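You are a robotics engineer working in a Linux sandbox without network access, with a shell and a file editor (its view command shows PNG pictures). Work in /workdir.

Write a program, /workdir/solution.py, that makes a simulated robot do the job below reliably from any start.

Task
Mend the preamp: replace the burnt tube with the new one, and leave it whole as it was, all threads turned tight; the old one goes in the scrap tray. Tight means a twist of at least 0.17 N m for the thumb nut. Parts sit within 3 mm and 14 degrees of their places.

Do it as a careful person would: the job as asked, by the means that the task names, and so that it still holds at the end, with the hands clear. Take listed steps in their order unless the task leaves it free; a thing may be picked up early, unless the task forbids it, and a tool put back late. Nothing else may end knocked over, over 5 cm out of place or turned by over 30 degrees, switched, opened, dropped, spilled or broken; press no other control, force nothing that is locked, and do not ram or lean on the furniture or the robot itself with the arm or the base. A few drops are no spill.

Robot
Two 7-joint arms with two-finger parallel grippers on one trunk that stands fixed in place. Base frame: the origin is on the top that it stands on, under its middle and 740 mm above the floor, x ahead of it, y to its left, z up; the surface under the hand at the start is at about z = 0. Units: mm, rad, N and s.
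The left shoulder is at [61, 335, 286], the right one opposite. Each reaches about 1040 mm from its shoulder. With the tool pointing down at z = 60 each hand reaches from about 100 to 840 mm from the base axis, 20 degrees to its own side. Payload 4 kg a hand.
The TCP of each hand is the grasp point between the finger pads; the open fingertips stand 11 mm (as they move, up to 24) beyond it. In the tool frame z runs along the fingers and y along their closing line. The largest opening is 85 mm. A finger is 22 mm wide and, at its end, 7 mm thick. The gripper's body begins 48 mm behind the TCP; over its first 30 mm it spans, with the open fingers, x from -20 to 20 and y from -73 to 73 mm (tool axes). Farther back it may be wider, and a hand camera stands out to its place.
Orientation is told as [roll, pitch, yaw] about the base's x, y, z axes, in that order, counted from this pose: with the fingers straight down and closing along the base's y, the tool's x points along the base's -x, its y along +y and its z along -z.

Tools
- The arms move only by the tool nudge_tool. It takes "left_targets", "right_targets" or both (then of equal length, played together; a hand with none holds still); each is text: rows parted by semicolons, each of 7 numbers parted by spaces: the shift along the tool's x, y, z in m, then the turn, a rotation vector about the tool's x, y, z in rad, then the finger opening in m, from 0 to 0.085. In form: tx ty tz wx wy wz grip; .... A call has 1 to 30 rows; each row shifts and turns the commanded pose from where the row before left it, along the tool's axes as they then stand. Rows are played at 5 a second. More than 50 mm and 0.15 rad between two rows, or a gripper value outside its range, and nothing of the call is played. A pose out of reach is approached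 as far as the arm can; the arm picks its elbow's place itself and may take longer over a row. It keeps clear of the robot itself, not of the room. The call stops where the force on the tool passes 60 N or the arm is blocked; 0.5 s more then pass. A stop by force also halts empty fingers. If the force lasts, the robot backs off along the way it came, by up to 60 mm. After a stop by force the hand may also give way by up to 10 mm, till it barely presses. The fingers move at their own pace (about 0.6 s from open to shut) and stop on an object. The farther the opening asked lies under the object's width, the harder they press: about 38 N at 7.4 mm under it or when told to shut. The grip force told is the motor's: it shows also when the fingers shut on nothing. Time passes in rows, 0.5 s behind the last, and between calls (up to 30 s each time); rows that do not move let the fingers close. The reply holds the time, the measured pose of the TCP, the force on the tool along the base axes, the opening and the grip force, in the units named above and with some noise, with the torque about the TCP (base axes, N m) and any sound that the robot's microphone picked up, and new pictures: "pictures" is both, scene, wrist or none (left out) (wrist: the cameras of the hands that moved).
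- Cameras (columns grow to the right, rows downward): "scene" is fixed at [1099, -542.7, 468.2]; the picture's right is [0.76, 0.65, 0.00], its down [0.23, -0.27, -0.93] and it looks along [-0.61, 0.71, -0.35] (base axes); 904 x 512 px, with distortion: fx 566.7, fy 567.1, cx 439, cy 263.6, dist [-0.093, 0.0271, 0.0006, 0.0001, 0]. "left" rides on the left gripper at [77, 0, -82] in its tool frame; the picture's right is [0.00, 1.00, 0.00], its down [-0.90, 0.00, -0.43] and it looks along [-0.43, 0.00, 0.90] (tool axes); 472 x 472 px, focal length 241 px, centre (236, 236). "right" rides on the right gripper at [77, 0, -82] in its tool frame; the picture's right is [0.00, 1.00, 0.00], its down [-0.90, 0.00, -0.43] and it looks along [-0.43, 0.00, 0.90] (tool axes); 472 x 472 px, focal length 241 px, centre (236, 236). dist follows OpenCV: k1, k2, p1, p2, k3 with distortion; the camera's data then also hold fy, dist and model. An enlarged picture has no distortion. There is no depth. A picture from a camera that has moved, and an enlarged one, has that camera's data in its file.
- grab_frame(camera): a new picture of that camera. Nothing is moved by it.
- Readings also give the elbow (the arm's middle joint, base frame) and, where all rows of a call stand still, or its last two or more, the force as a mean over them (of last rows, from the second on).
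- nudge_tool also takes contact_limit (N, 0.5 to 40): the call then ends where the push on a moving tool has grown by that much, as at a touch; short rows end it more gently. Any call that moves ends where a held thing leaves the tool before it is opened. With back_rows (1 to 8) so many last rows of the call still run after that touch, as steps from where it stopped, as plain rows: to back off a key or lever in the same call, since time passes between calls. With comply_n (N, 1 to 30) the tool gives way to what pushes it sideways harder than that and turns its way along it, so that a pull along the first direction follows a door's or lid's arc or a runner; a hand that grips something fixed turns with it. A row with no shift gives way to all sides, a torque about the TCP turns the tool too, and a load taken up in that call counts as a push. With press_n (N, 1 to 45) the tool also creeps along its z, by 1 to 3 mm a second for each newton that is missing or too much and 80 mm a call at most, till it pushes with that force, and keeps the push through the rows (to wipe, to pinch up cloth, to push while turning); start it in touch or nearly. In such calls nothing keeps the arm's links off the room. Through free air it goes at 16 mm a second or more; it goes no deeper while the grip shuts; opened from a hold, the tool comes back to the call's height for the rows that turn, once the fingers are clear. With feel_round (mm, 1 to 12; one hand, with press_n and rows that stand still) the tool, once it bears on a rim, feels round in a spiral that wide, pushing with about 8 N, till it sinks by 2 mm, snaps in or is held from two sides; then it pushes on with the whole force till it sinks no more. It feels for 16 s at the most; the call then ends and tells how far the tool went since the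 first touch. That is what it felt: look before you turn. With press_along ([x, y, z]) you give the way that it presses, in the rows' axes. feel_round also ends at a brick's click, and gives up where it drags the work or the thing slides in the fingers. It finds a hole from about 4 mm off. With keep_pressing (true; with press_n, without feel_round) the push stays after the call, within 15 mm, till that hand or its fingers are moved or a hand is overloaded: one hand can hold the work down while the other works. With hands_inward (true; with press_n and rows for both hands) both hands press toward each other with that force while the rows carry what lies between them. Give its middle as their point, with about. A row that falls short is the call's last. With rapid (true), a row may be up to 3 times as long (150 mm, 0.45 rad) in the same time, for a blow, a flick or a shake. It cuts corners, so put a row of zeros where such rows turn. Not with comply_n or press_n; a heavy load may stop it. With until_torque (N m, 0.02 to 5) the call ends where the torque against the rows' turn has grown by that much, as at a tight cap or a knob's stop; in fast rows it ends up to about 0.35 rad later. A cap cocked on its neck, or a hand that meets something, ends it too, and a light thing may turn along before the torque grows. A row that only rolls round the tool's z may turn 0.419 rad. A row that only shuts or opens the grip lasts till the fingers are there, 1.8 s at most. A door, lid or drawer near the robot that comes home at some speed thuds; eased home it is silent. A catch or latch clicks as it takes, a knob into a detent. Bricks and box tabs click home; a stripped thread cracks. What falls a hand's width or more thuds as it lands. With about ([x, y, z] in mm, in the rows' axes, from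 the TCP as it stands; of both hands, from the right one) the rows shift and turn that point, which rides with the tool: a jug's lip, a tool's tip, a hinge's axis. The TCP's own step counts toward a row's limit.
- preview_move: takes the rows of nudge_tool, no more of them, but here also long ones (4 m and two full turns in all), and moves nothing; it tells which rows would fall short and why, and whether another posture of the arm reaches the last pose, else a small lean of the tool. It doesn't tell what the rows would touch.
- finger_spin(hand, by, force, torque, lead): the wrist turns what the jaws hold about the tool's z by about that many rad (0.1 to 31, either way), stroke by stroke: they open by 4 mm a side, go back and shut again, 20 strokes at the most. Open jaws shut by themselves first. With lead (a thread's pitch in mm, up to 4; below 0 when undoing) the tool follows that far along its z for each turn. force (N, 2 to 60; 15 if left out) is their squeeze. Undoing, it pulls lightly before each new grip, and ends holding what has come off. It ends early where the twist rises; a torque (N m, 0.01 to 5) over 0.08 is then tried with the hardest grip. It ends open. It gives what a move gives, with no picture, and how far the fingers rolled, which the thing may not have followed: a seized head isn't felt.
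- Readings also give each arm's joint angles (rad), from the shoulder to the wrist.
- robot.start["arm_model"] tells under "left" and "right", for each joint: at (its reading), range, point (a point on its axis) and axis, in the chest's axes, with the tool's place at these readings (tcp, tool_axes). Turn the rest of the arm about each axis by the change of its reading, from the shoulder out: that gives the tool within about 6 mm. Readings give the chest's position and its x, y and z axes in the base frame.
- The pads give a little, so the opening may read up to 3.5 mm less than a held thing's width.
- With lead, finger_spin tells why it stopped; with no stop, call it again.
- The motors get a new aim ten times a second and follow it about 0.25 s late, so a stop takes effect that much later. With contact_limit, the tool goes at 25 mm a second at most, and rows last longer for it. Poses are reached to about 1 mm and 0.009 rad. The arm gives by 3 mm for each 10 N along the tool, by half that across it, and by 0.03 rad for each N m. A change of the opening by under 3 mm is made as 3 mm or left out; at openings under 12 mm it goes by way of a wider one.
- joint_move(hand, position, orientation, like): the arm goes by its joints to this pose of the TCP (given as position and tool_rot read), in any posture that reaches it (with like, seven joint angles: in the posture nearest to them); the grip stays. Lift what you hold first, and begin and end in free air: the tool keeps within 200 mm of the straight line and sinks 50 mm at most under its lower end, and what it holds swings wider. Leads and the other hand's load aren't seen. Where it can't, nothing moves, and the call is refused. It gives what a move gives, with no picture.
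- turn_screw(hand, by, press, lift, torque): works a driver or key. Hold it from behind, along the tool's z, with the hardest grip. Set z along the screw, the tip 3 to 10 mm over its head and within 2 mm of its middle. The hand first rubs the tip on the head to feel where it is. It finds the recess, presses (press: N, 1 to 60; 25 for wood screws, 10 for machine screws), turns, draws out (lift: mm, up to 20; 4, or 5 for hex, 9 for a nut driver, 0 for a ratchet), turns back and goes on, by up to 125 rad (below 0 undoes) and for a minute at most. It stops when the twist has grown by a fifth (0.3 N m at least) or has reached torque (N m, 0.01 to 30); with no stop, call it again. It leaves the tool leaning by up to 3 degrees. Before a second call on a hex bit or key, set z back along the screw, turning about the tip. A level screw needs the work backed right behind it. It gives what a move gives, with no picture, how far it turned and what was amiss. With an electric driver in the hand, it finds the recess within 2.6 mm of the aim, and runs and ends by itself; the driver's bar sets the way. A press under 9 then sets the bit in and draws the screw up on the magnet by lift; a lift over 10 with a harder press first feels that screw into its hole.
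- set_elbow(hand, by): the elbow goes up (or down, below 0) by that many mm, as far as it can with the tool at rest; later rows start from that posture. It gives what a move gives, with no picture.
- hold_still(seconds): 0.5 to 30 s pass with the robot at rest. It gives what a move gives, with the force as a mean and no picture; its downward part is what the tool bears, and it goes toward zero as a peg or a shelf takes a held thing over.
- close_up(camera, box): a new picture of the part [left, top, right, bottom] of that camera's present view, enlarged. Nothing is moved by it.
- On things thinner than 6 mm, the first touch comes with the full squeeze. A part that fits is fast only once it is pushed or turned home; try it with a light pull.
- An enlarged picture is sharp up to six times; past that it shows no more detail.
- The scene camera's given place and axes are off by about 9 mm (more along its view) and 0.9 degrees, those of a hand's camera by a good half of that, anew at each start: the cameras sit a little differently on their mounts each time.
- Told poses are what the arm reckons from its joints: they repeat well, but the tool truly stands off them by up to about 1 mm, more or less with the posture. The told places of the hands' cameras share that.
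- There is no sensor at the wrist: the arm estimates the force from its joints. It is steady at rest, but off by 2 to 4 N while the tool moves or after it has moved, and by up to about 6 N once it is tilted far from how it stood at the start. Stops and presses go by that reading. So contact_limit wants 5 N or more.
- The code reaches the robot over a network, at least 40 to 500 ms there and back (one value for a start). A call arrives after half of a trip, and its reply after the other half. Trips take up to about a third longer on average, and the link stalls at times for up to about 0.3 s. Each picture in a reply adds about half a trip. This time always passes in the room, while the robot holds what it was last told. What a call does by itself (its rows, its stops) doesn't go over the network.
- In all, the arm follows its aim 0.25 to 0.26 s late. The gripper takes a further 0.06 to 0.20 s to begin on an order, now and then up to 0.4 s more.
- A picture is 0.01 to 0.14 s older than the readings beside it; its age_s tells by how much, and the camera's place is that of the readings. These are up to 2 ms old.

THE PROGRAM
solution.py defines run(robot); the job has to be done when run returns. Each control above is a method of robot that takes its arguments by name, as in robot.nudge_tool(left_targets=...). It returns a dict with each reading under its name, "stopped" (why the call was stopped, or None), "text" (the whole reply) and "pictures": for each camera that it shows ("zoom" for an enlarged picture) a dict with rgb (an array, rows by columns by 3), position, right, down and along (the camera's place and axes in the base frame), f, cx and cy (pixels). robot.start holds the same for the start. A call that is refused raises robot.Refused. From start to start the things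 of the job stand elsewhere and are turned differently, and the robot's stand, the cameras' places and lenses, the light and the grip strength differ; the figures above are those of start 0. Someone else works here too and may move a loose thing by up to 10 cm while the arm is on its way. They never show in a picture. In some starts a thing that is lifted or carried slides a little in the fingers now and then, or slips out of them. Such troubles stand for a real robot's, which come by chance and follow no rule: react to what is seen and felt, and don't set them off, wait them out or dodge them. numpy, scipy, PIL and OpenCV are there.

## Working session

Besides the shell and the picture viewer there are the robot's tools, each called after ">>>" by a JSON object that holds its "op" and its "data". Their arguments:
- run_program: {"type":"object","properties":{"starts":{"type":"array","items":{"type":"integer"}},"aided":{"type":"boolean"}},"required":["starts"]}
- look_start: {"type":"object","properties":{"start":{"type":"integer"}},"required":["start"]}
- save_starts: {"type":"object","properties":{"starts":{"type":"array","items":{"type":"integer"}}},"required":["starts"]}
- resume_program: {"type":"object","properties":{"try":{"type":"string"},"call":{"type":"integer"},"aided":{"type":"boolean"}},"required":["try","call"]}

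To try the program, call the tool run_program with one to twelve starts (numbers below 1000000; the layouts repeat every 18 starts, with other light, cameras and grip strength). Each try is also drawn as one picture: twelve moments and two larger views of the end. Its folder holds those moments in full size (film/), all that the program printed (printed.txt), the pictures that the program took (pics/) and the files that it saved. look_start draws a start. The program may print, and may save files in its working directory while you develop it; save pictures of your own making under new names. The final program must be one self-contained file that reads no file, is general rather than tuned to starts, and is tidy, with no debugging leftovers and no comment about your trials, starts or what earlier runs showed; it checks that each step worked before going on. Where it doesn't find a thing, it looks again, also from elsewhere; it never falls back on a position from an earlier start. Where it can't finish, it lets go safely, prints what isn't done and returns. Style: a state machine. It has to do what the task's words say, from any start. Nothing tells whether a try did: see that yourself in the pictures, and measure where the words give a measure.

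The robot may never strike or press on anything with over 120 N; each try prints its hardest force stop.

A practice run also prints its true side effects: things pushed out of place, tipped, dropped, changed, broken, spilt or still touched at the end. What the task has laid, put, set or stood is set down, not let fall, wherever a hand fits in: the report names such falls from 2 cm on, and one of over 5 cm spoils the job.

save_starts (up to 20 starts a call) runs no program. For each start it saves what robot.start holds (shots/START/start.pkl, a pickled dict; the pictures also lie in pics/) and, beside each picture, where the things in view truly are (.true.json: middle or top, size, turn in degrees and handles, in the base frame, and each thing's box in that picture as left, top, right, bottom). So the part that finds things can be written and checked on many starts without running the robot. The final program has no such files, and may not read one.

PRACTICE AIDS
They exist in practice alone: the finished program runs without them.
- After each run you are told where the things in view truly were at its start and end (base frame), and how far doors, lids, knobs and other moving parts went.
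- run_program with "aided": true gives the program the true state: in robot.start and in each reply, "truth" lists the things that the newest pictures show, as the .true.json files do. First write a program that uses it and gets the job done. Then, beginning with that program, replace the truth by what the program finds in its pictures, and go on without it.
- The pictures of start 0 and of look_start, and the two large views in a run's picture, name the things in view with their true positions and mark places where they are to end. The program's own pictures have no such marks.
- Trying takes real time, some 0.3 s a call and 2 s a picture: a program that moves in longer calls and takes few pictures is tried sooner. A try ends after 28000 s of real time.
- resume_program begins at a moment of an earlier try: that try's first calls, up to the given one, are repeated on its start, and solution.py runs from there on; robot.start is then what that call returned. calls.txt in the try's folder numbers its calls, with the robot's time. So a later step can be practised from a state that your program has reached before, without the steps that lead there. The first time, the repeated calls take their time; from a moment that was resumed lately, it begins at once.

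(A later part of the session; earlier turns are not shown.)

>>> {"op": "run_program", "data": {"starts": [132,133,134,135,136,137,138,139,140,141,142,143]}}

```text
start 132: the program ran to its end; ended at 987 s after 340 calls; force stops 0; side effects: none; picture: runs/059_start132/film.png
truly, at the start (base frame, mm): tube cage middle [555.0, 60.0, 106.0], turned 90.0 degrees; tube middle [555.0, 35.0, 96.0], turned 90.0 degrees; tube middle [634.0, -122.0, 24.0], turned -93.0 degrees; thumb nut middle [555.0, -34.0, 73.0], turned 90.0 degrees; thumb nut middle [555.0, 154.0, 73.0], turned 90.0 degrees; burnt tube middle [555.0, 85.0, 96.0], turned 90.0 degrees; scrap tray top [560.0, 275.0, 13.0], turned 90.0 degrees; preamp leaflet middle [250.0, 70.0, 133.0], turned 90.0 degrees; tube preamp middle [527.0, 60.0, 61.0], turned 90.0 degrees
truly, at the end (base frame, mm): tube cage middle [555.0, 60.0, 106.0], turned 90.0 degrees; tube middle [555.0, 35.0, 96.0], turned 90.0 degrees; tube middle [555.0, 85.0, 96.0], turned 89.0 degrees; thumb nut middle [555.0, -34.0, 73.0], turned -131.0 degrees; thumb nut middle [555.0, 154.0, 73.0], turned 21.0 degrees; burnt tube middle [561.0, 277.0, 28.0], turned -92.0 degrees; scrap tray top [560.0, 275.0, 13.0], turned 90.0 degrees; teal band shirt middle [351.0, 631.0, 35.0], its own corners (two of the hem, then the upper outer ends) [[291.0, 607.0, 1.0], [342.0, 654.0, 1.0], [457.0, 620.0, 1.0], [376.0, 592.0, 1.0]], the middle of its top edge [367.0, 610.0, 77.0], 17% lying open; scrap tray middle [560.0, 275.0, 20.0], turned 90.0 degrees
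The preamp is mended.

start 133: the program ran to its end; ended at 967 s after 298 calls; force stops 0; side effects: none; picture: runs/059_start133/film.png
truly, at the start (base frame, mm): tube cage middle [555.0, 110.0, 106.0], turned 90.0 degrees; tube middle [555.0, 85.0, 96.0], turned 90.0 degrees; tube middle [562.0, -292.0, 15.0], turned 96.0 degrees; thumb nut middle [555.0, 16.0, 73.0], turned 90.0 degrees; thumb nut middle [555.0, 204.0, 73.0], turned 90.0 degrees; burnt tube middle [555.0, 135.0, 96.0], turned 90.0 degrees; scrap tray top [560.0, 325.0, 13.0], turned 90.0 degrees; preamp leaflet middle [250.0, 120.0, 133.0], turned 90.0 degrees; tube preamp middle [527.0, 110.0, 61.0], turned 90.0 degrees; brown work board middle [560.0, 120.0, 13.0], turned 90.0 degrees
truly, at the end (base frame, mm): tube cage middle [555.0, 111.0, 106.0], turned 90.0 degrees; tube middle [555.0, 85.0, 96.0], turned 90.0 degrees; tube middle [555.0, 135.0, 96.0], turned 90.0 degrees; thumb nut middle [555.0, 16.0, 73.0], turned 1.0 degrees; thumb nut middle [556.0, 204.0, 73.0], turned 15.0 degrees; burnt tube middle [561.0, 325.0, 28.0], turned -87.0 degrees; scrap tray top [560.0, 325.0, 13.0], turned 90.0 degrees; scrap tray middle [560.0, 325.0, 20.0], turned 90.0 degrees; teal band shirt middle [351.0, 681.0, 35.0], its own corners (two of the hem, then the upper outer ends) [[291.0, 657.0, 1.0], [341.0, 704.0, 1.0], [457.0, 671.0, 1.0], [375.0, 642.0, 1.0]], the middle of its top edge [367.0, 660.0, 77.0], 17% lying open
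The preamp is mended.

start 134: the program ran to its end; ended at 947 s after 315 calls; force stops 0; side effects: none; picture: runs/059_start134/film.png
truly, at the start (base frame, mm): tube cage middle [505.0, 60.0, 106.0], turned 90.0 degrees; tube middle [505.0, 35.0, 96.0], turned 90.0 degrees; tube middle [442.0, -199.0, 22.0], turned -145.0 degrees; thumb nut middle [505.0, -34.0, 73.0], turned 90.0 degrees; thumb nut middle [505.0, 154.0, 73.0], turned 90.0 degrees; burnt tube middle [505.0, 85.0, 96.0], turned 90.0 degrees; scrap tray top [510.0, 275.0, 13.0], turned 90.0 degrees; tube preamp middle [477.0, 60.0, 61.0], turned 90.0 degrees; scrap tray middle [510.0, 275.0, 20.0], turned 90.0 degrees; preamp leaflet middle [200.0, 69.0, 133.0], turned 90.0 degrees; brown work board middle [510.0, 70.0, 13.0], turned 90.0 degrees
truly, at the end (base frame, mm): tube cage middle [506.0, 61.0, 106.0], turned 90.0 degrees; tube middle [505.0, 35.0, 96.0], turned 90.0 degrees; tube middle [505.0, 85.0, 96.0], turned 89.0 degrees; thumb nut middle [505.0, -34.0, 73.0], turned -156.0 degrees; thumb nut middle [506.0, 154.0, 73.0], turned 159.0 degrees; burnt tube middle [508.0, 276.0, 28.0], turned -87.0 degrees; scrap tray top [510.0, 275.0, 13.0], turned 90.0 degrees; scrap tray middle [510.0, 275.0, 20.0], turned 90.0 degrees; teal band shirt middle [301.0, 631.0, 35.0], its own corners (two of the hem, then the upper outer ends) [[241.0, 607.0, 1.0], [292.0, 654.0, 1.0], [407.0, 620.0, 1.0], [326.0, 592.0, 1.0]], the middle of its top edge [317.0, 610.0, 77.0], 17% lying open
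The preamp is mended.

start 135: the program ran to its end; ended at 1047 s after 307 calls; force stops 0; side effects: none; picture: runs/059_start135/film.png
truly, at the start (base frame, mm): tube cage middle [505.0, 10.0, 106.0], turned 90.0 degrees; tube middle [505.0, -15.0, 96.0], turned 90.0 degrees; tube middle [434.0, -194.0, 24.0], turned -93.0 degrees; thumb nut middle [505.0, -84.0, 73.0], turned 90.0 degrees; thumb nut middle [505.0, 104.0, 73.0], turned 90.0 degrees; burnt tube middle [505.0, 35.0, 96.0], turned 90.0 degrees; scrap tray top [510.0, 225.0, 13.0], turned 90.0 degrees; preamp leaflet middle [200.0, 20.0, 133.0], turned 90.0 degrees; tube preamp middle [477.0, 10.0, 61.0], turned 90.0 degrees; scrap tray middle [510.0, 225.0, 20.0], turned 90.0 degrees; brown work board middle [510.0, 20.0, 13.0], turned 90.0 degrees
truly, at the end (base frame, mm): tube cage middle [505.0, 11.0, 106.0], turned 90.0 degrees; tube middle [505.0, -15.0, 96.0], turned 90.0 degrees; tube middle [505.0, 35.0, 96.0], turned 92.0 degrees; thumb nut middle [504.0, -84.0, 73.0], turned -74.0 degrees; thumb nut middle [505.0, 104.0, 73.0], turned 8.0 degrees; burnt tube middle [511.0, 226.0, 28.0], turned -86.0 degrees; scrap tray top [510.0, 225.0, 13.0], turned 90.0 degrees; teal band shirt middle [301.0, 581.0, 35.0], its own corners (two of the hem, then the upper outer ends) [[241.0, 557.0, 1.0], [291.0, 604.0, 1.0], [407.0, 571.0, 1.0], [325.0, 542.0, 1.0]], the middle of its top edge [317.0, 560.0, 77.0], 17% lying open; scrap tray middle [510.0, 225.0, 20.0], turned 90.0 degrees
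The preamp is mended.

start 136: the program ran to its end; ended at 1075 s after 337 calls; force stops 0; side effects: none; picture: runs/059_start136/film.png
truly, at the start (base frame, mm): tube cage middle [456.0, 46.0, 106.0], turned 135.0 degrees; tube middle [474.0, 28.0, 96.0], turned 135.0 degrees; tube middle [683.0, -129.0, 19.0], turned 12.0 degrees; thumb nut middle [523.0, -21.0, 73.0], turned 135.0 degrees; thumb nut middle [390.0, 112.0, 73.0], turned 135.0 degrees; burnt tube middle [438.0, 64.0, 96.0], turned 135.0 degrees; scrap tray top [308.0, 202.0, 13.0], turned 135.0 degrees; preamp leaflet middle [234.0, -162.0, 133.0], turned 135.0 degrees; tube preamp middle [436.0, 26.0, 61.0], turned 135.0 degrees; brown work board middle [453.0, 57.0, 13.0], turned 135.0 degrees; scrap tray middle [308.0, 202.0, 20.0], turned 135.0 degrees
truly, at the end (base frame, mm): tube cage middle [457.0, 46.0, 106.0], turned 135.0 degrees; tube middle [473.0, 28.0, 96.0], turned 135.0 degrees; tube middle [438.0, 64.0, 96.0], turned 137.0 degrees; thumb nut middle [522.0, -21.0, 73.0], turned -103.0 degrees; thumb nut middle [389.0, 112.0, 73.0], turned -77.0 degrees; burnt tube middle [305.0, 203.0, 28.0], turned -44.0 degrees
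The preamp is mended.

start 137: the program ran to its end; ended at 1040 s after 328 calls; force stops 0; side effects: none; picture: runs/059_start137/film.png
truly, at the start (base frame, mm): tube cage middle [456.0, 46.0, 106.0], turned 135.0 degrees; tube middle [474.0, 28.0, 96.0], turned 135.0 degrees; tube middle [643.0, -178.0, 15.0], turned -122.0 degrees; thumb nut middle [523.0, -21.0, 73.0], turned 135.0 degrees; thumb nut middle [390.0, 112.0, 73.0], turned 135.0 degrees; burnt tube middle [438.0, 64.0, 96.0], turned 135.0 degrees; scrap tray top [308.0, 202.0, 13.0], turned 135.0 degrees; preamp leaflet middle [234.0, -162.0, 133.0], turned 135.0 degrees; scrap tray middle [308.0, 202.0, 20.0], turned 135.0 degrees; tube preamp middle [436.0, 26.0, 61.0], turned 135.0 degrees; brown work board middle [453.0, 57.0, 13.0], turned 135.0 degrees
truly, at the end (base frame, mm): tube cage middle [458.0, 46.0, 106.0], turned 135.0 degrees; tube middle [474.0, 29.0, 96.0], turned 135.0 degrees; tube middle [439.0, 64.0, 96.0], turned 135.0 degrees; thumb nut middle [523.0, -20.0, 73.0], turned -105.0 degrees; thumb nut middle [391.0, 113.0, 73.0], turned -18.0 degrees; burnt tube middle [306.0, 202.0, 28.0], turned -43.0 degrees; scrap tray top [308.0, 202.0, 13.0], turned 135.0 degrees
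The preamp is mended.

start 138: the program ran to its end; ended at 930 s after 289 calls; force stops 0; side effects: none; picture: runs/059_start138/film.png
truly, at the start (base frame, mm): tube cage middle [505.0, 60.0, 106.0], turned 90.0 degrees; tube middle [505.0, 35.0, 96.0], turned 90.0 degrees; tube middle [454.0, -102.0, 24.0], turned -58.0 degrees; thumb nut middle [505.0, -34.0, 73.0], turned 90.0 degrees; thumb nut middle [505.0, 154.0, 73.0], turned 90.0 degrees; burnt tube middle [505.0, 85.0, 96.0], turned 90.0 degrees; scrap tray top [510.0, 275.0, 13.0], turned 90.0 degrees; scrap tray middle [510.0, 275.0, 20.0], turned 90.0 degrees; preamp leaflet middle [200.0, 70.0, 133.0], turned 90.0 degrees; tube preamp middle [477.0, 60.0, 61.0], turned 90.0 degrees; brown work board middle [510.0, 70.0, 13.0], turned 90.0 degrees
truly, at the end (base frame, mm): tube cage middle [505.0, 60.0, 106.0], turned 90.0 degrees; tube middle [505.0, 35.0, 96.0], turned 90.0 degrees; tube middle [505.0, 85.0, 96.0], turned 90.0 degrees; thumb nut middle [505.0, -34.0, 73.0], turned -69.0 degrees; thumb nut middle [506.0, 154.0, 73.0], turned -126.0 degrees; burnt tube middle [511.0, 274.0, 28.0], turned -87.0 degrees; scrap tray top [510.0, 275.0, 13.0], turned 90.0 degrees; scrap tray middle [510.0, 275.0, 20.0], turned 90.0 degrees; teal band shirt middle [301.0, 631.0, 35.0], its own corners (two of the hem, then the upper outer ends) [[241.0, 607.0, 1.0], [292.0, 654.0, 1.0], [407.0, 620.0, 1.0], [326.0, 592.0, 1.0]], the middle of its top edge [317.0, 610.0, 77.0], 17% lying open
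The preamp is mended.

start 139: the program ran to its end; ended at 947 s after 312 calls; force stops 0; side effects: none; picture: runs/059_start139/film.png
truly, at the start (base frame, mm): tube cage middle [505.0, 60.0, 106.0], turned 90.0 degrees; tube middle [505.0, 35.0, 96.0], turned 90.0 degrees; tube middle [414.0, -157.0, 24.0], turned -33.0 degrees; thumb nut middle [505.0, -34.0, 73.0], turned 90.0 degrees; thumb nut middle [505.0, 154.0, 73.0], turned 90.0 degrees; burnt tube middle [505.0, 85.0, 96.0], turned 90.0 degrees; scrap tray top [510.0, 275.0, 13.0], turned 90.0 degrees; preamp leaflet middle [200.0, 69.0, 133.0], turned 90.0 degrees; tube preamp middle [477.0, 60.0, 61.0], turned 90.0 degrees; scrap tray middle [510.0, 275.0, 20.0], turned 90.0 degrees
truly, at the end (base frame, mm): tube cage middle [505.0, 61.0, 106.0], turned 90.0 degrees; tube middle [505.0, 35.0, 96.0], turned 90.0 degrees; tube middle [505.0, 85.0, 96.0], turned 89.0 degrees; thumb nut middle [504.0, -34.0, 73.0], turned 89.0 degrees; thumb nut middle [505.0, 154.0, 73.0], turned -119.0 degrees; burnt tube middle [508.0, 274.0, 28.0], turned -86.0 degrees; scrap tray top [510.0, 275.0, 13.0], turned 90.0 degrees; scrap tray middle [510.0, 275.0, 20.0], turned 90.0 degrees; teal band shirt middle [301.0, 631.0, 35.0], its own corners (two of the hem, then the upper outer ends) [[241.0, 607.0, 1.0], [292.0, 654.0, 1.0], [407.0, 620.0, 1.0], [326.0, 592.0, 1.0]], the middle of its top edge [317.0, 610.0, 77.0], 17% lying open
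The preamp is mended.

start 140: the program ran to its end; ended at 1036 s after 348 calls; force stops 0; side effects: none; picture: runs/059_start140/film.png
truly, at the start (base frame, mm): tube cage middle [555.0, 10.0, 106.0], turned 90.0 degrees; tube middle [555.0, -15.0, 96.0], turned 90.0 degrees; tube middle [504.0, -214.0, 24.0], turned 151.0 degrees; thumb nut middle [555.0, -84.0, 73.0], turned 90.0 degrees; thumb nut middle [555.0, 104.0, 73.0], turned 90.0 degrees; burnt tube middle [555.0, 35.0, 96.0], turned 90.0 degrees; scrap tray top [560.0, 225.0, 13.0], turned 90.0 degrees; tube preamp middle [527.0, 10.0, 61.0], turned 90.0 degrees; preamp leaflet middle [250.0, 20.0, 133.0], turned 90.0 degrees; brown work board middle [560.0, 20.0, 13.0], turned 90.0 degrees
truly, at the end (base frame, mm): tube cage middle [557.0, 11.0, 106.0], turned 90.0 degrees; tube middle [556.0, -15.0, 96.0], turned 90.0 degrees; tube middle [556.0, 35.0, 96.0], turned 91.0 degrees; thumb nut middle [555.0, -84.0, 73.0], turned 149.0 degrees; thumb nut middle [556.0, 104.0, 73.0], turned -63.0 degrees; burnt tube middle [554.0, 223.0, 28.0], turned -94.0 degrees; scrap tray top [560.0, 225.0, 13.0], turned 90.0 degrees; teal band shirt middle [351.0, 581.0, 35.0], its own corners (two of the hem, then the upper outer ends) [[291.0, 557.0, 1.0], [342.0, 604.0, 1.0], [457.0, 570.0, 1.0], [376.0, 542.0, 1.0]], the middle of its top edge [367.0, 560.0, 77.0], 17% lying open; scrap tray middle [560.0, 225.0, 20.0], turned 90.0 degrees
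The preamp is mended.

start 141: the program ran to its end; ended at 1029 s after 299 calls; force stops 0; side effects: none; picture: runs/059_start141/film.png
truly, at the start (base frame, mm): tube cage middle [505.0, 10.0, 106.0], turned 90.0 degrees; tube middle [505.0, -15.0, 96.0], turned 90.0 degrees; tube middle [554.0, -276.0, 19.0], turned -85.0 degrees; thumb nut middle [505.0, -84.0, 73.0], turned 90.0 degrees; thumb nut middle [505.0, 104.0, 73.0], turned 90.0 degrees; burnt tube middle [505.0, 35.0, 96.0], turned 90.0 degrees; scrap tray top [510.0, 225.0, 13.0], turned 90.0 degrees; preamp leaflet middle [200.0, 20.0, 133.0], turned 90.0 degrees; tube preamp middle [477.0, 10.0, 61.0], turned 90.0 degrees
truly, at the end (base frame, mm): tube cage middle [505.0, 10.0, 106.0], turned 90.0 degrees; tube middle [504.0, -15.0, 96.0], turned 90.0 degrees; tube middle [505.0, 35.0, 96.0], turned 87.0 degrees; thumb nut middle [504.0, -84.0, 73.0], turned -74.0 degrees; thumb nut middle [505.0, 104.0, 73.0], turned -126.0 degrees; burnt tube middle [508.0, 225.0, 28.0], turned -86.0 degrees; scrap tray top [510.0, 225.0, 13.0], turned 90.0 degrees; teal band shirt middle [301.0, 581.0, 35.0], its own corners (two of the hem, then the upper outer ends) [[241.0, 557.0, 1.0], [292.0, 604.0, 1.0], [407.0, 570.0, 1.0], [326.0, 542.0, 1.0]], the middle of its top edge [317.0, 560.0, 77.0], 17% lying open; scrap tray middle [510.0, 225.0, 20.0], turned 90.0 degrees
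The preamp is mended.

start 142: the program ran to its end; ended at 1006 s after 322 calls; force stops 0; side effects: none; picture: runs/059_start142/film.png
truly, at the start (base frame, mm): tube cage middle [555.0, 10.0, 106.0], turned 90.0 degrees; tube middle [555.0, -15.0, 96.0], turned 90.0 degrees; tube middle [473.0, -225.0, 24.0], turned 49.0 degrees; thumb nut middle [555.0, -84.0, 73.0], turned 90.0 degrees; thumb nut middle [555.0, 104.0, 73.0], turned 90.0 degrees; burnt tube middle [555.0, 35.0, 96.0], turned 90.0 degrees; scrap tray top [552.0, 202.0, 13.0], turned -87.0 degrees; preamp leaflet middle [250.0, 20.0, 133.0], turned 90.0 degrees; tube preamp middle [527.0, 10.0, 61.0], turned 90.0 degrees; brown work board middle [560.0, 20.0, 13.0], turned 90.0 degrees
truly, at the end (base frame, mm): tube cage middle [556.0, 11.0, 106.0], turned 90.0 degrees; tube middle [555.0, -15.0, 96.0], turned 90.0 degrees; tube middle [555.0, 35.0, 96.0], turned 91.0 degrees; thumb nut middle [555.0, -84.0, 73.0], turned 0.0 degrees; thumb nut middle [555.0, 104.0, 73.0], turned -64.0 degrees; burnt tube middle [550.0, 200.0, 28.0], turned -83.0 degrees; scrap tray top [552.0, 202.0, 13.0], turned -87.0 degrees; teal band shirt middle [351.0, 581.0, 35.0], its own corners (two of the hem, then the upper outer ends) [[291.0, 557.0, 1.0], [341.0, 604.0, 1.0], [457.0, 571.0, 1.0], [375.0, 542.0, 1.0]], the middle of its top edge [367.0, 560.0, 77.0], 17% lying open; scrap tray middle [552.0, 202.0, 20.0], turned -87.0 degrees
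The preamp is mended.

start 143: the program ran to its end; ended at 333 s after 194 calls; force stops 0; side effects: none; picture: runs/059_start143/film.png
truly, at the start (base frame, mm): tube cage middle [456.0, 46.0, 106.0], turned 135.0 degrees; tube middle [474.0, 28.0, 96.0], turned 135.0 degrees; tube middle [686.0, -161.0, 15.0], turned -46.0 degrees; thumb nut middle [523.0, -21.0, 73.0], turned 135.0 degrees; thumb nut middle [390.0, 112.0, 73.0], turned 135.0 degrees; burnt tube middle [438.0, 64.0, 96.0], turned 135.0 degrees; scrap tray top [308.0, 202.0, 13.0], turned 135.0 degrees; preamp leaflet middle [234.0, -162.0, 133.0], turned 135.0 degrees; tube preamp middle [436.0, 26.0, 61.0], turned 135.0 degrees; scrap tray middle [308.0, 202.0, 20.0], turned 135.0 degrees; brown work board middle [453.0, 57.0, 13.0], turned 135.0 degrees
truly, at the end (base frame, mm): tube cage middle [456.0, 46.0, 106.0], turned 135.0 degrees; tube middle [474.0, 28.0, 96.0], turned 135.0 degrees; tube middle [590.0, -64.0, 40.0], turned -114.0 degrees; thumb nut middle [523.0, -21.0, 73.0], turned 135.0 degrees; thumb nut middle [390.0, 112.0, 73.0], turned 135.0 degrees; burnt tube middle [438.0, 64.0, 96.0], turned 135.0 degrees; scrap tray top [308.0, 202.0, 13.0], turned 135.0 degrees
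set_down: the new tube does not go down into its place
set_down: the new tube does not go down into its place
set_down: the right hand did not get to its pose: it fell short
set_down: the new tube does not go down into its place
set_down: the new tube does not go down into its place
put_away: the new tube does not go down into its place
Not done: the burnt tube is plugged, not scrapped; the new tube is loose, not plugged.
```

```bash
cd /workdir/runs/059_start143; cat log.txt | cut -c1-170; ls | grep jpg | tr '\n' ' '
```

```text
c0 t0 survey
   fit001 v003 calibrate 0.96 [-2.09  2.43 -0.08 -0.18 -0.07 -0.    1.68 -6.85  2.77]
   fit002 v006 calibrate 0.97 [-2.   -0.98 10.28  0.29  0.04 -0.    1.35  0.14  0.03]
   fit003 v005 recognise:tube_holder 1.00 [-0.6 -0.5  0. ] [ 0.   0.  -0.1] 
   fit004 v001 recognise:scrap_tray 0.69 [ 0.2 -0.9  0. ] [0.  0.  0.1] 
c21 t49 fetch_tube new tube
   fit005 v008 recognise:new_tube 0.78 [-2.3  2.4  1.6] [ 0.1 -2.2 -0. ] 
   fit006 v009 pick_up:new_tube 0.81 [ 1.62 -0.67 -0.19  0.73 -2.17]
   fit007 v009 pick_up:new_tube 0.79 [-0.1   0.33 -0.51  0.51 -0.69]
c33 t74 set_down right
   fit008 v010 see_load:new_tube 0.86 [ 2.6 -0.3  7.7] [  0.1 -17.7  -0.6] SLID
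   c38 right [ 609.7 -111.    63.2] [ 1.6 -1.2 -1. ] 30.4  stopped in row 13 (right hand): the arm was blocked (forearm on something outside)
   c41 right [ 606.5 -105.4   68.3] [ 1.  -2.6 -1.3] 30.4  stopped in row 10 (right hand): the arm was blocked (forearm on something outside)
   c45 right [ 610.6 -114.4   63. ] [-0.1  0.4 -0.4] 30.4  stopped in row 13 (right hand): the arm was blocked (forearm on something outside)
   c48 right [ 604.9 -110.2   69. ] [ 1.1 -2.2 -2.5] 30.4  stopped in row 11 (right hand): the arm was blocked (forearm on something outside)
   c51 right [ 614.  -111.5   66.7] [-0.3 -3.2 -0.2] 30.4  stopped in row 11 (right hand): the arm was blocked
   c54 right [ 604.8 -114.4   67.2] [-0.7 -1.1  1. ] 30.4  stopped in row 8 (right hand): the arm was blocked (forearm on something outside)
   c57 right [ 613.6 -106.5   65.7] [ 1.1 -1.9 -2.7] 30.4  stopped in row 13 (right hand): the arm was blocked (forearm on something outside)
   !! c59 the new tube does not go down into its place
c59 t124 set_down right
   fit009 v011 see_load:new_tube 0.86 [-0.2 -0.1  0.2] [ 0.1 -0.1 -0.4] 
   c63 right [ 609.3 -110.1   66.2] [ 0.6 -1.5  0.9] 30.4  stopped in row 12 (right hand): the arm was blocked (forearm on something outside)
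   c67 right [ 610.9 -114.6   63.6] [ 2.4 -0.7 -0.2] 30.4  stopped in row 12 (right hand): the arm was blocked (forearm on something outside)
   c70 right [ 607.  -104.8   66.4] [ 0.5  0.5 -0.9] 30.4  stopped in row 12 (right hand): the arm was blocked (forearm on something outside)
   c73 right [ 615.  -111.9   68.7] [-0.9 -1.2 -3.3] 30.4  stopped in row 10 (right hand): the arm was blocked (forearm on something outside)
   c76 right [ 604.6 -110.    66.2] [ 0.3 -0.8 -1.6] 30.4  stopped in row 11 (right hand): the arm was blocked (forearm on something outside)
   c81 right [ 611.5 -105.9   66.2] [ 0.  -1.6 -1.3] 30.4  stopped in row 8 (right hand): the arm was blocked (forearm on something outside)
   c84 right [ 606.7 -114.8   69.8] [1.3 1.2 0.4] 30.4  stopped in row 6 (right hand): the arm was blocked (forearm on something outside)
   !! c86 the new tube does not go down into its place
c86 t166 set_down right
   fit010 v012 see_load:new_tube 0.87 [-0.5 -0.1  0.5] [ 0.1 -0.6 -0.3] 
   !! c90 the right hand did not get to its pose: it fell short
c90 t171 set_down right
   fit011 v013 see_load:new_tube 0.86 [ 0.3 -0.  -0.5] [ 0.   0.5 -0.1] 
   c95 right [ 608.4 -109.7   65.8] [-0.1 -1.4  1.2] 30.4  stopped in row 10 (right hand): the arm was blocked (forearm on something outside)
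   c98 right [ 611.4 -114.1   66.5] [-0.5 -1.2 -1. ] 30.4  stopped in row 11 (right hand): the arm was blocked (forearm on something outside)
   c102 right [ 605.4 -106.5   65.5] [ 0.5 -2.4  0. ] 30.4  stopped in row 10 (right hand): the arm was blocked (forearm on something outside)
   c105 right [ 615.9 -109.4   64.7] [ 2.   1.6 -0.3] 30.4  stopped in row 13 (right hand): the arm was blocked (forearm on something outside)
   c109 right [ 603.8 -112.3   72.5] [ 1.9  0.8 -0.8] 30.4  stopped in row 2 (right hand): the arm was blocked (forearm on something outside)
   c112 right [ 604.6 -111.4   71.2] [ 1.3 -0.5 -2. ] 30.4  stopped in row 12 (right hand): the arm was blocked (forearm on something outside)
   c115 right [ 611.3 -106.    66.4] [ 2.6 -0.2 -1.7] 30.4  stopped in row 10 (right hand): the arm was blocked (forearm on something outside)
   c119 right [ 607.3 -115.3   67.1] [ 0.2 -1.   2.1] 30.4  stopped in row 10 (right hand): the arm was blocked
   !! c121 the new tube does not go down into its place
c121 t218 set_down right
   fit012 v014 see_load:new_tube 0.87 [ 0.1 -0.  -0.1] [ 0.   0.1 -0.1] 
   c125 right [ 609.1 -110.4   65.3] [-0.4 -1.9  0.1] 30.4  stopped in row 14 (right hand): the arm was blocked (forearm on something outside)
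   c129 right [ 613.1 -114.9   65.2] [-1.  -0.6 -0.5] 30.4  stopped in row 11 (right hand): the arm was blocked
   c132 right [ 605.6 -106.5   65.8] [ 2.4 -1.2  0.1] 30.4  stopped in row 11 (right hand): the arm was blocked (forearm on something outside)
   c137 right [ 614.8 -109.6   65. ] [ 0.6 -0.2  0.1] 30.4  stopped in row 10 (right hand): the arm was blocked (forearm on something outside)
   c140 right [ 603.8 -111.4   67.6] [ 1.5  0.4 -1.4] 30.4  stopped in row 11 (right hand): the arm was blocked (forearm on something outside)
   c147 right [ 611.7 -105.9   67.1] [ 0.3 -0.2 -0.2] 30.4  stopped in row 9 (right hand): the arm was blocked (forearm on something outside)
   c153 right [ 608.2 -114.8   66.9] [ 1.6 -1.2 -0.8] 30.4  stopped in row 10 (right hand): the arm was blocked (forearm on something outside)
   !! c155 the new tube does not go down into its place
c155 t269 set_down right
   fit013 v015 see_load:new_tube 0.86 [-0.1  0.   0. ] [-0.  -0.1  0. ] 
   c159 right [ 610.1 -111.1   68.7] [ 2.1  0.7 -0.7] 30.4  stopped in row 9 (right hand): the arm was blocked (forearm on something outside)
   c164 right [ 611.9 -114.7   64.3] [ 1.5 -1.6 -0.6] 30.4  stopped in row 13 (right hand): the arm was blocked (forearm on something outside)
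   c168 right [ 607.1 -107.    69. ] [-0.6  0.1  0. ] 30.4  stopped in row 11 (right hand): the arm was blocked (forearm on something outside)
   c173 right [ 613.7 -109.6   68.2] [-0.6 -1.4  0.4] 30.4  stopped in row 8 (right hand): the arm was blocked (forearm on something outside)
   c177 right [ 605.4 -111.1   64.4] [0.5 0.1 0.2] 30.4  stopped in row 14 (right hand): the arm was blocked (forearm on something outside)
   c181 right [ 609.8 -105.3   66.5] [ 1.7  0.6 -1.5] 30.4  stopped in row 10 (right hand): the arm was blocked
   c185 right [ 607.  -116.5   66.9] [-0.1 -0.5 -1.3] 30.4  stopped in row 8 (right hand): the arm was blocked (forearm on something outside)
   !! c188 the new tube does not go down into its place
   c189 right [ 610.6 -118.2   65.3] [ 0.2 -3.1 -1.7] 30.4  stopped in row 13 (right hand): the arm was blocked (forearm on something outside)
end c194 t332 [('cage', 'fitted'), ('new tube', 'loose'), ('good tube', 'plugged'), ('burnt tube', 'plugged'), ('right thumb nut', 'tight'), ('left thumb nut', 'tight')]
f001_calibrate.jpg f002_calibrate.jpg f003_recognise-tube_holder.jpg f004_recognise-scrap_tray.jpg f005_recognise-new_tube.jpg f006_pick_up-new_tube.jpg f007_pick_up-new_tube.jpg f008_see_load-new_tube.jpg f009_see_load-new_tube.jpg f010_see_load-new_tube.jpg f011_see_load-new_tube.jpg f012_see_load-new_tube.jpg f013_see_load-new_tube.jpg 
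```

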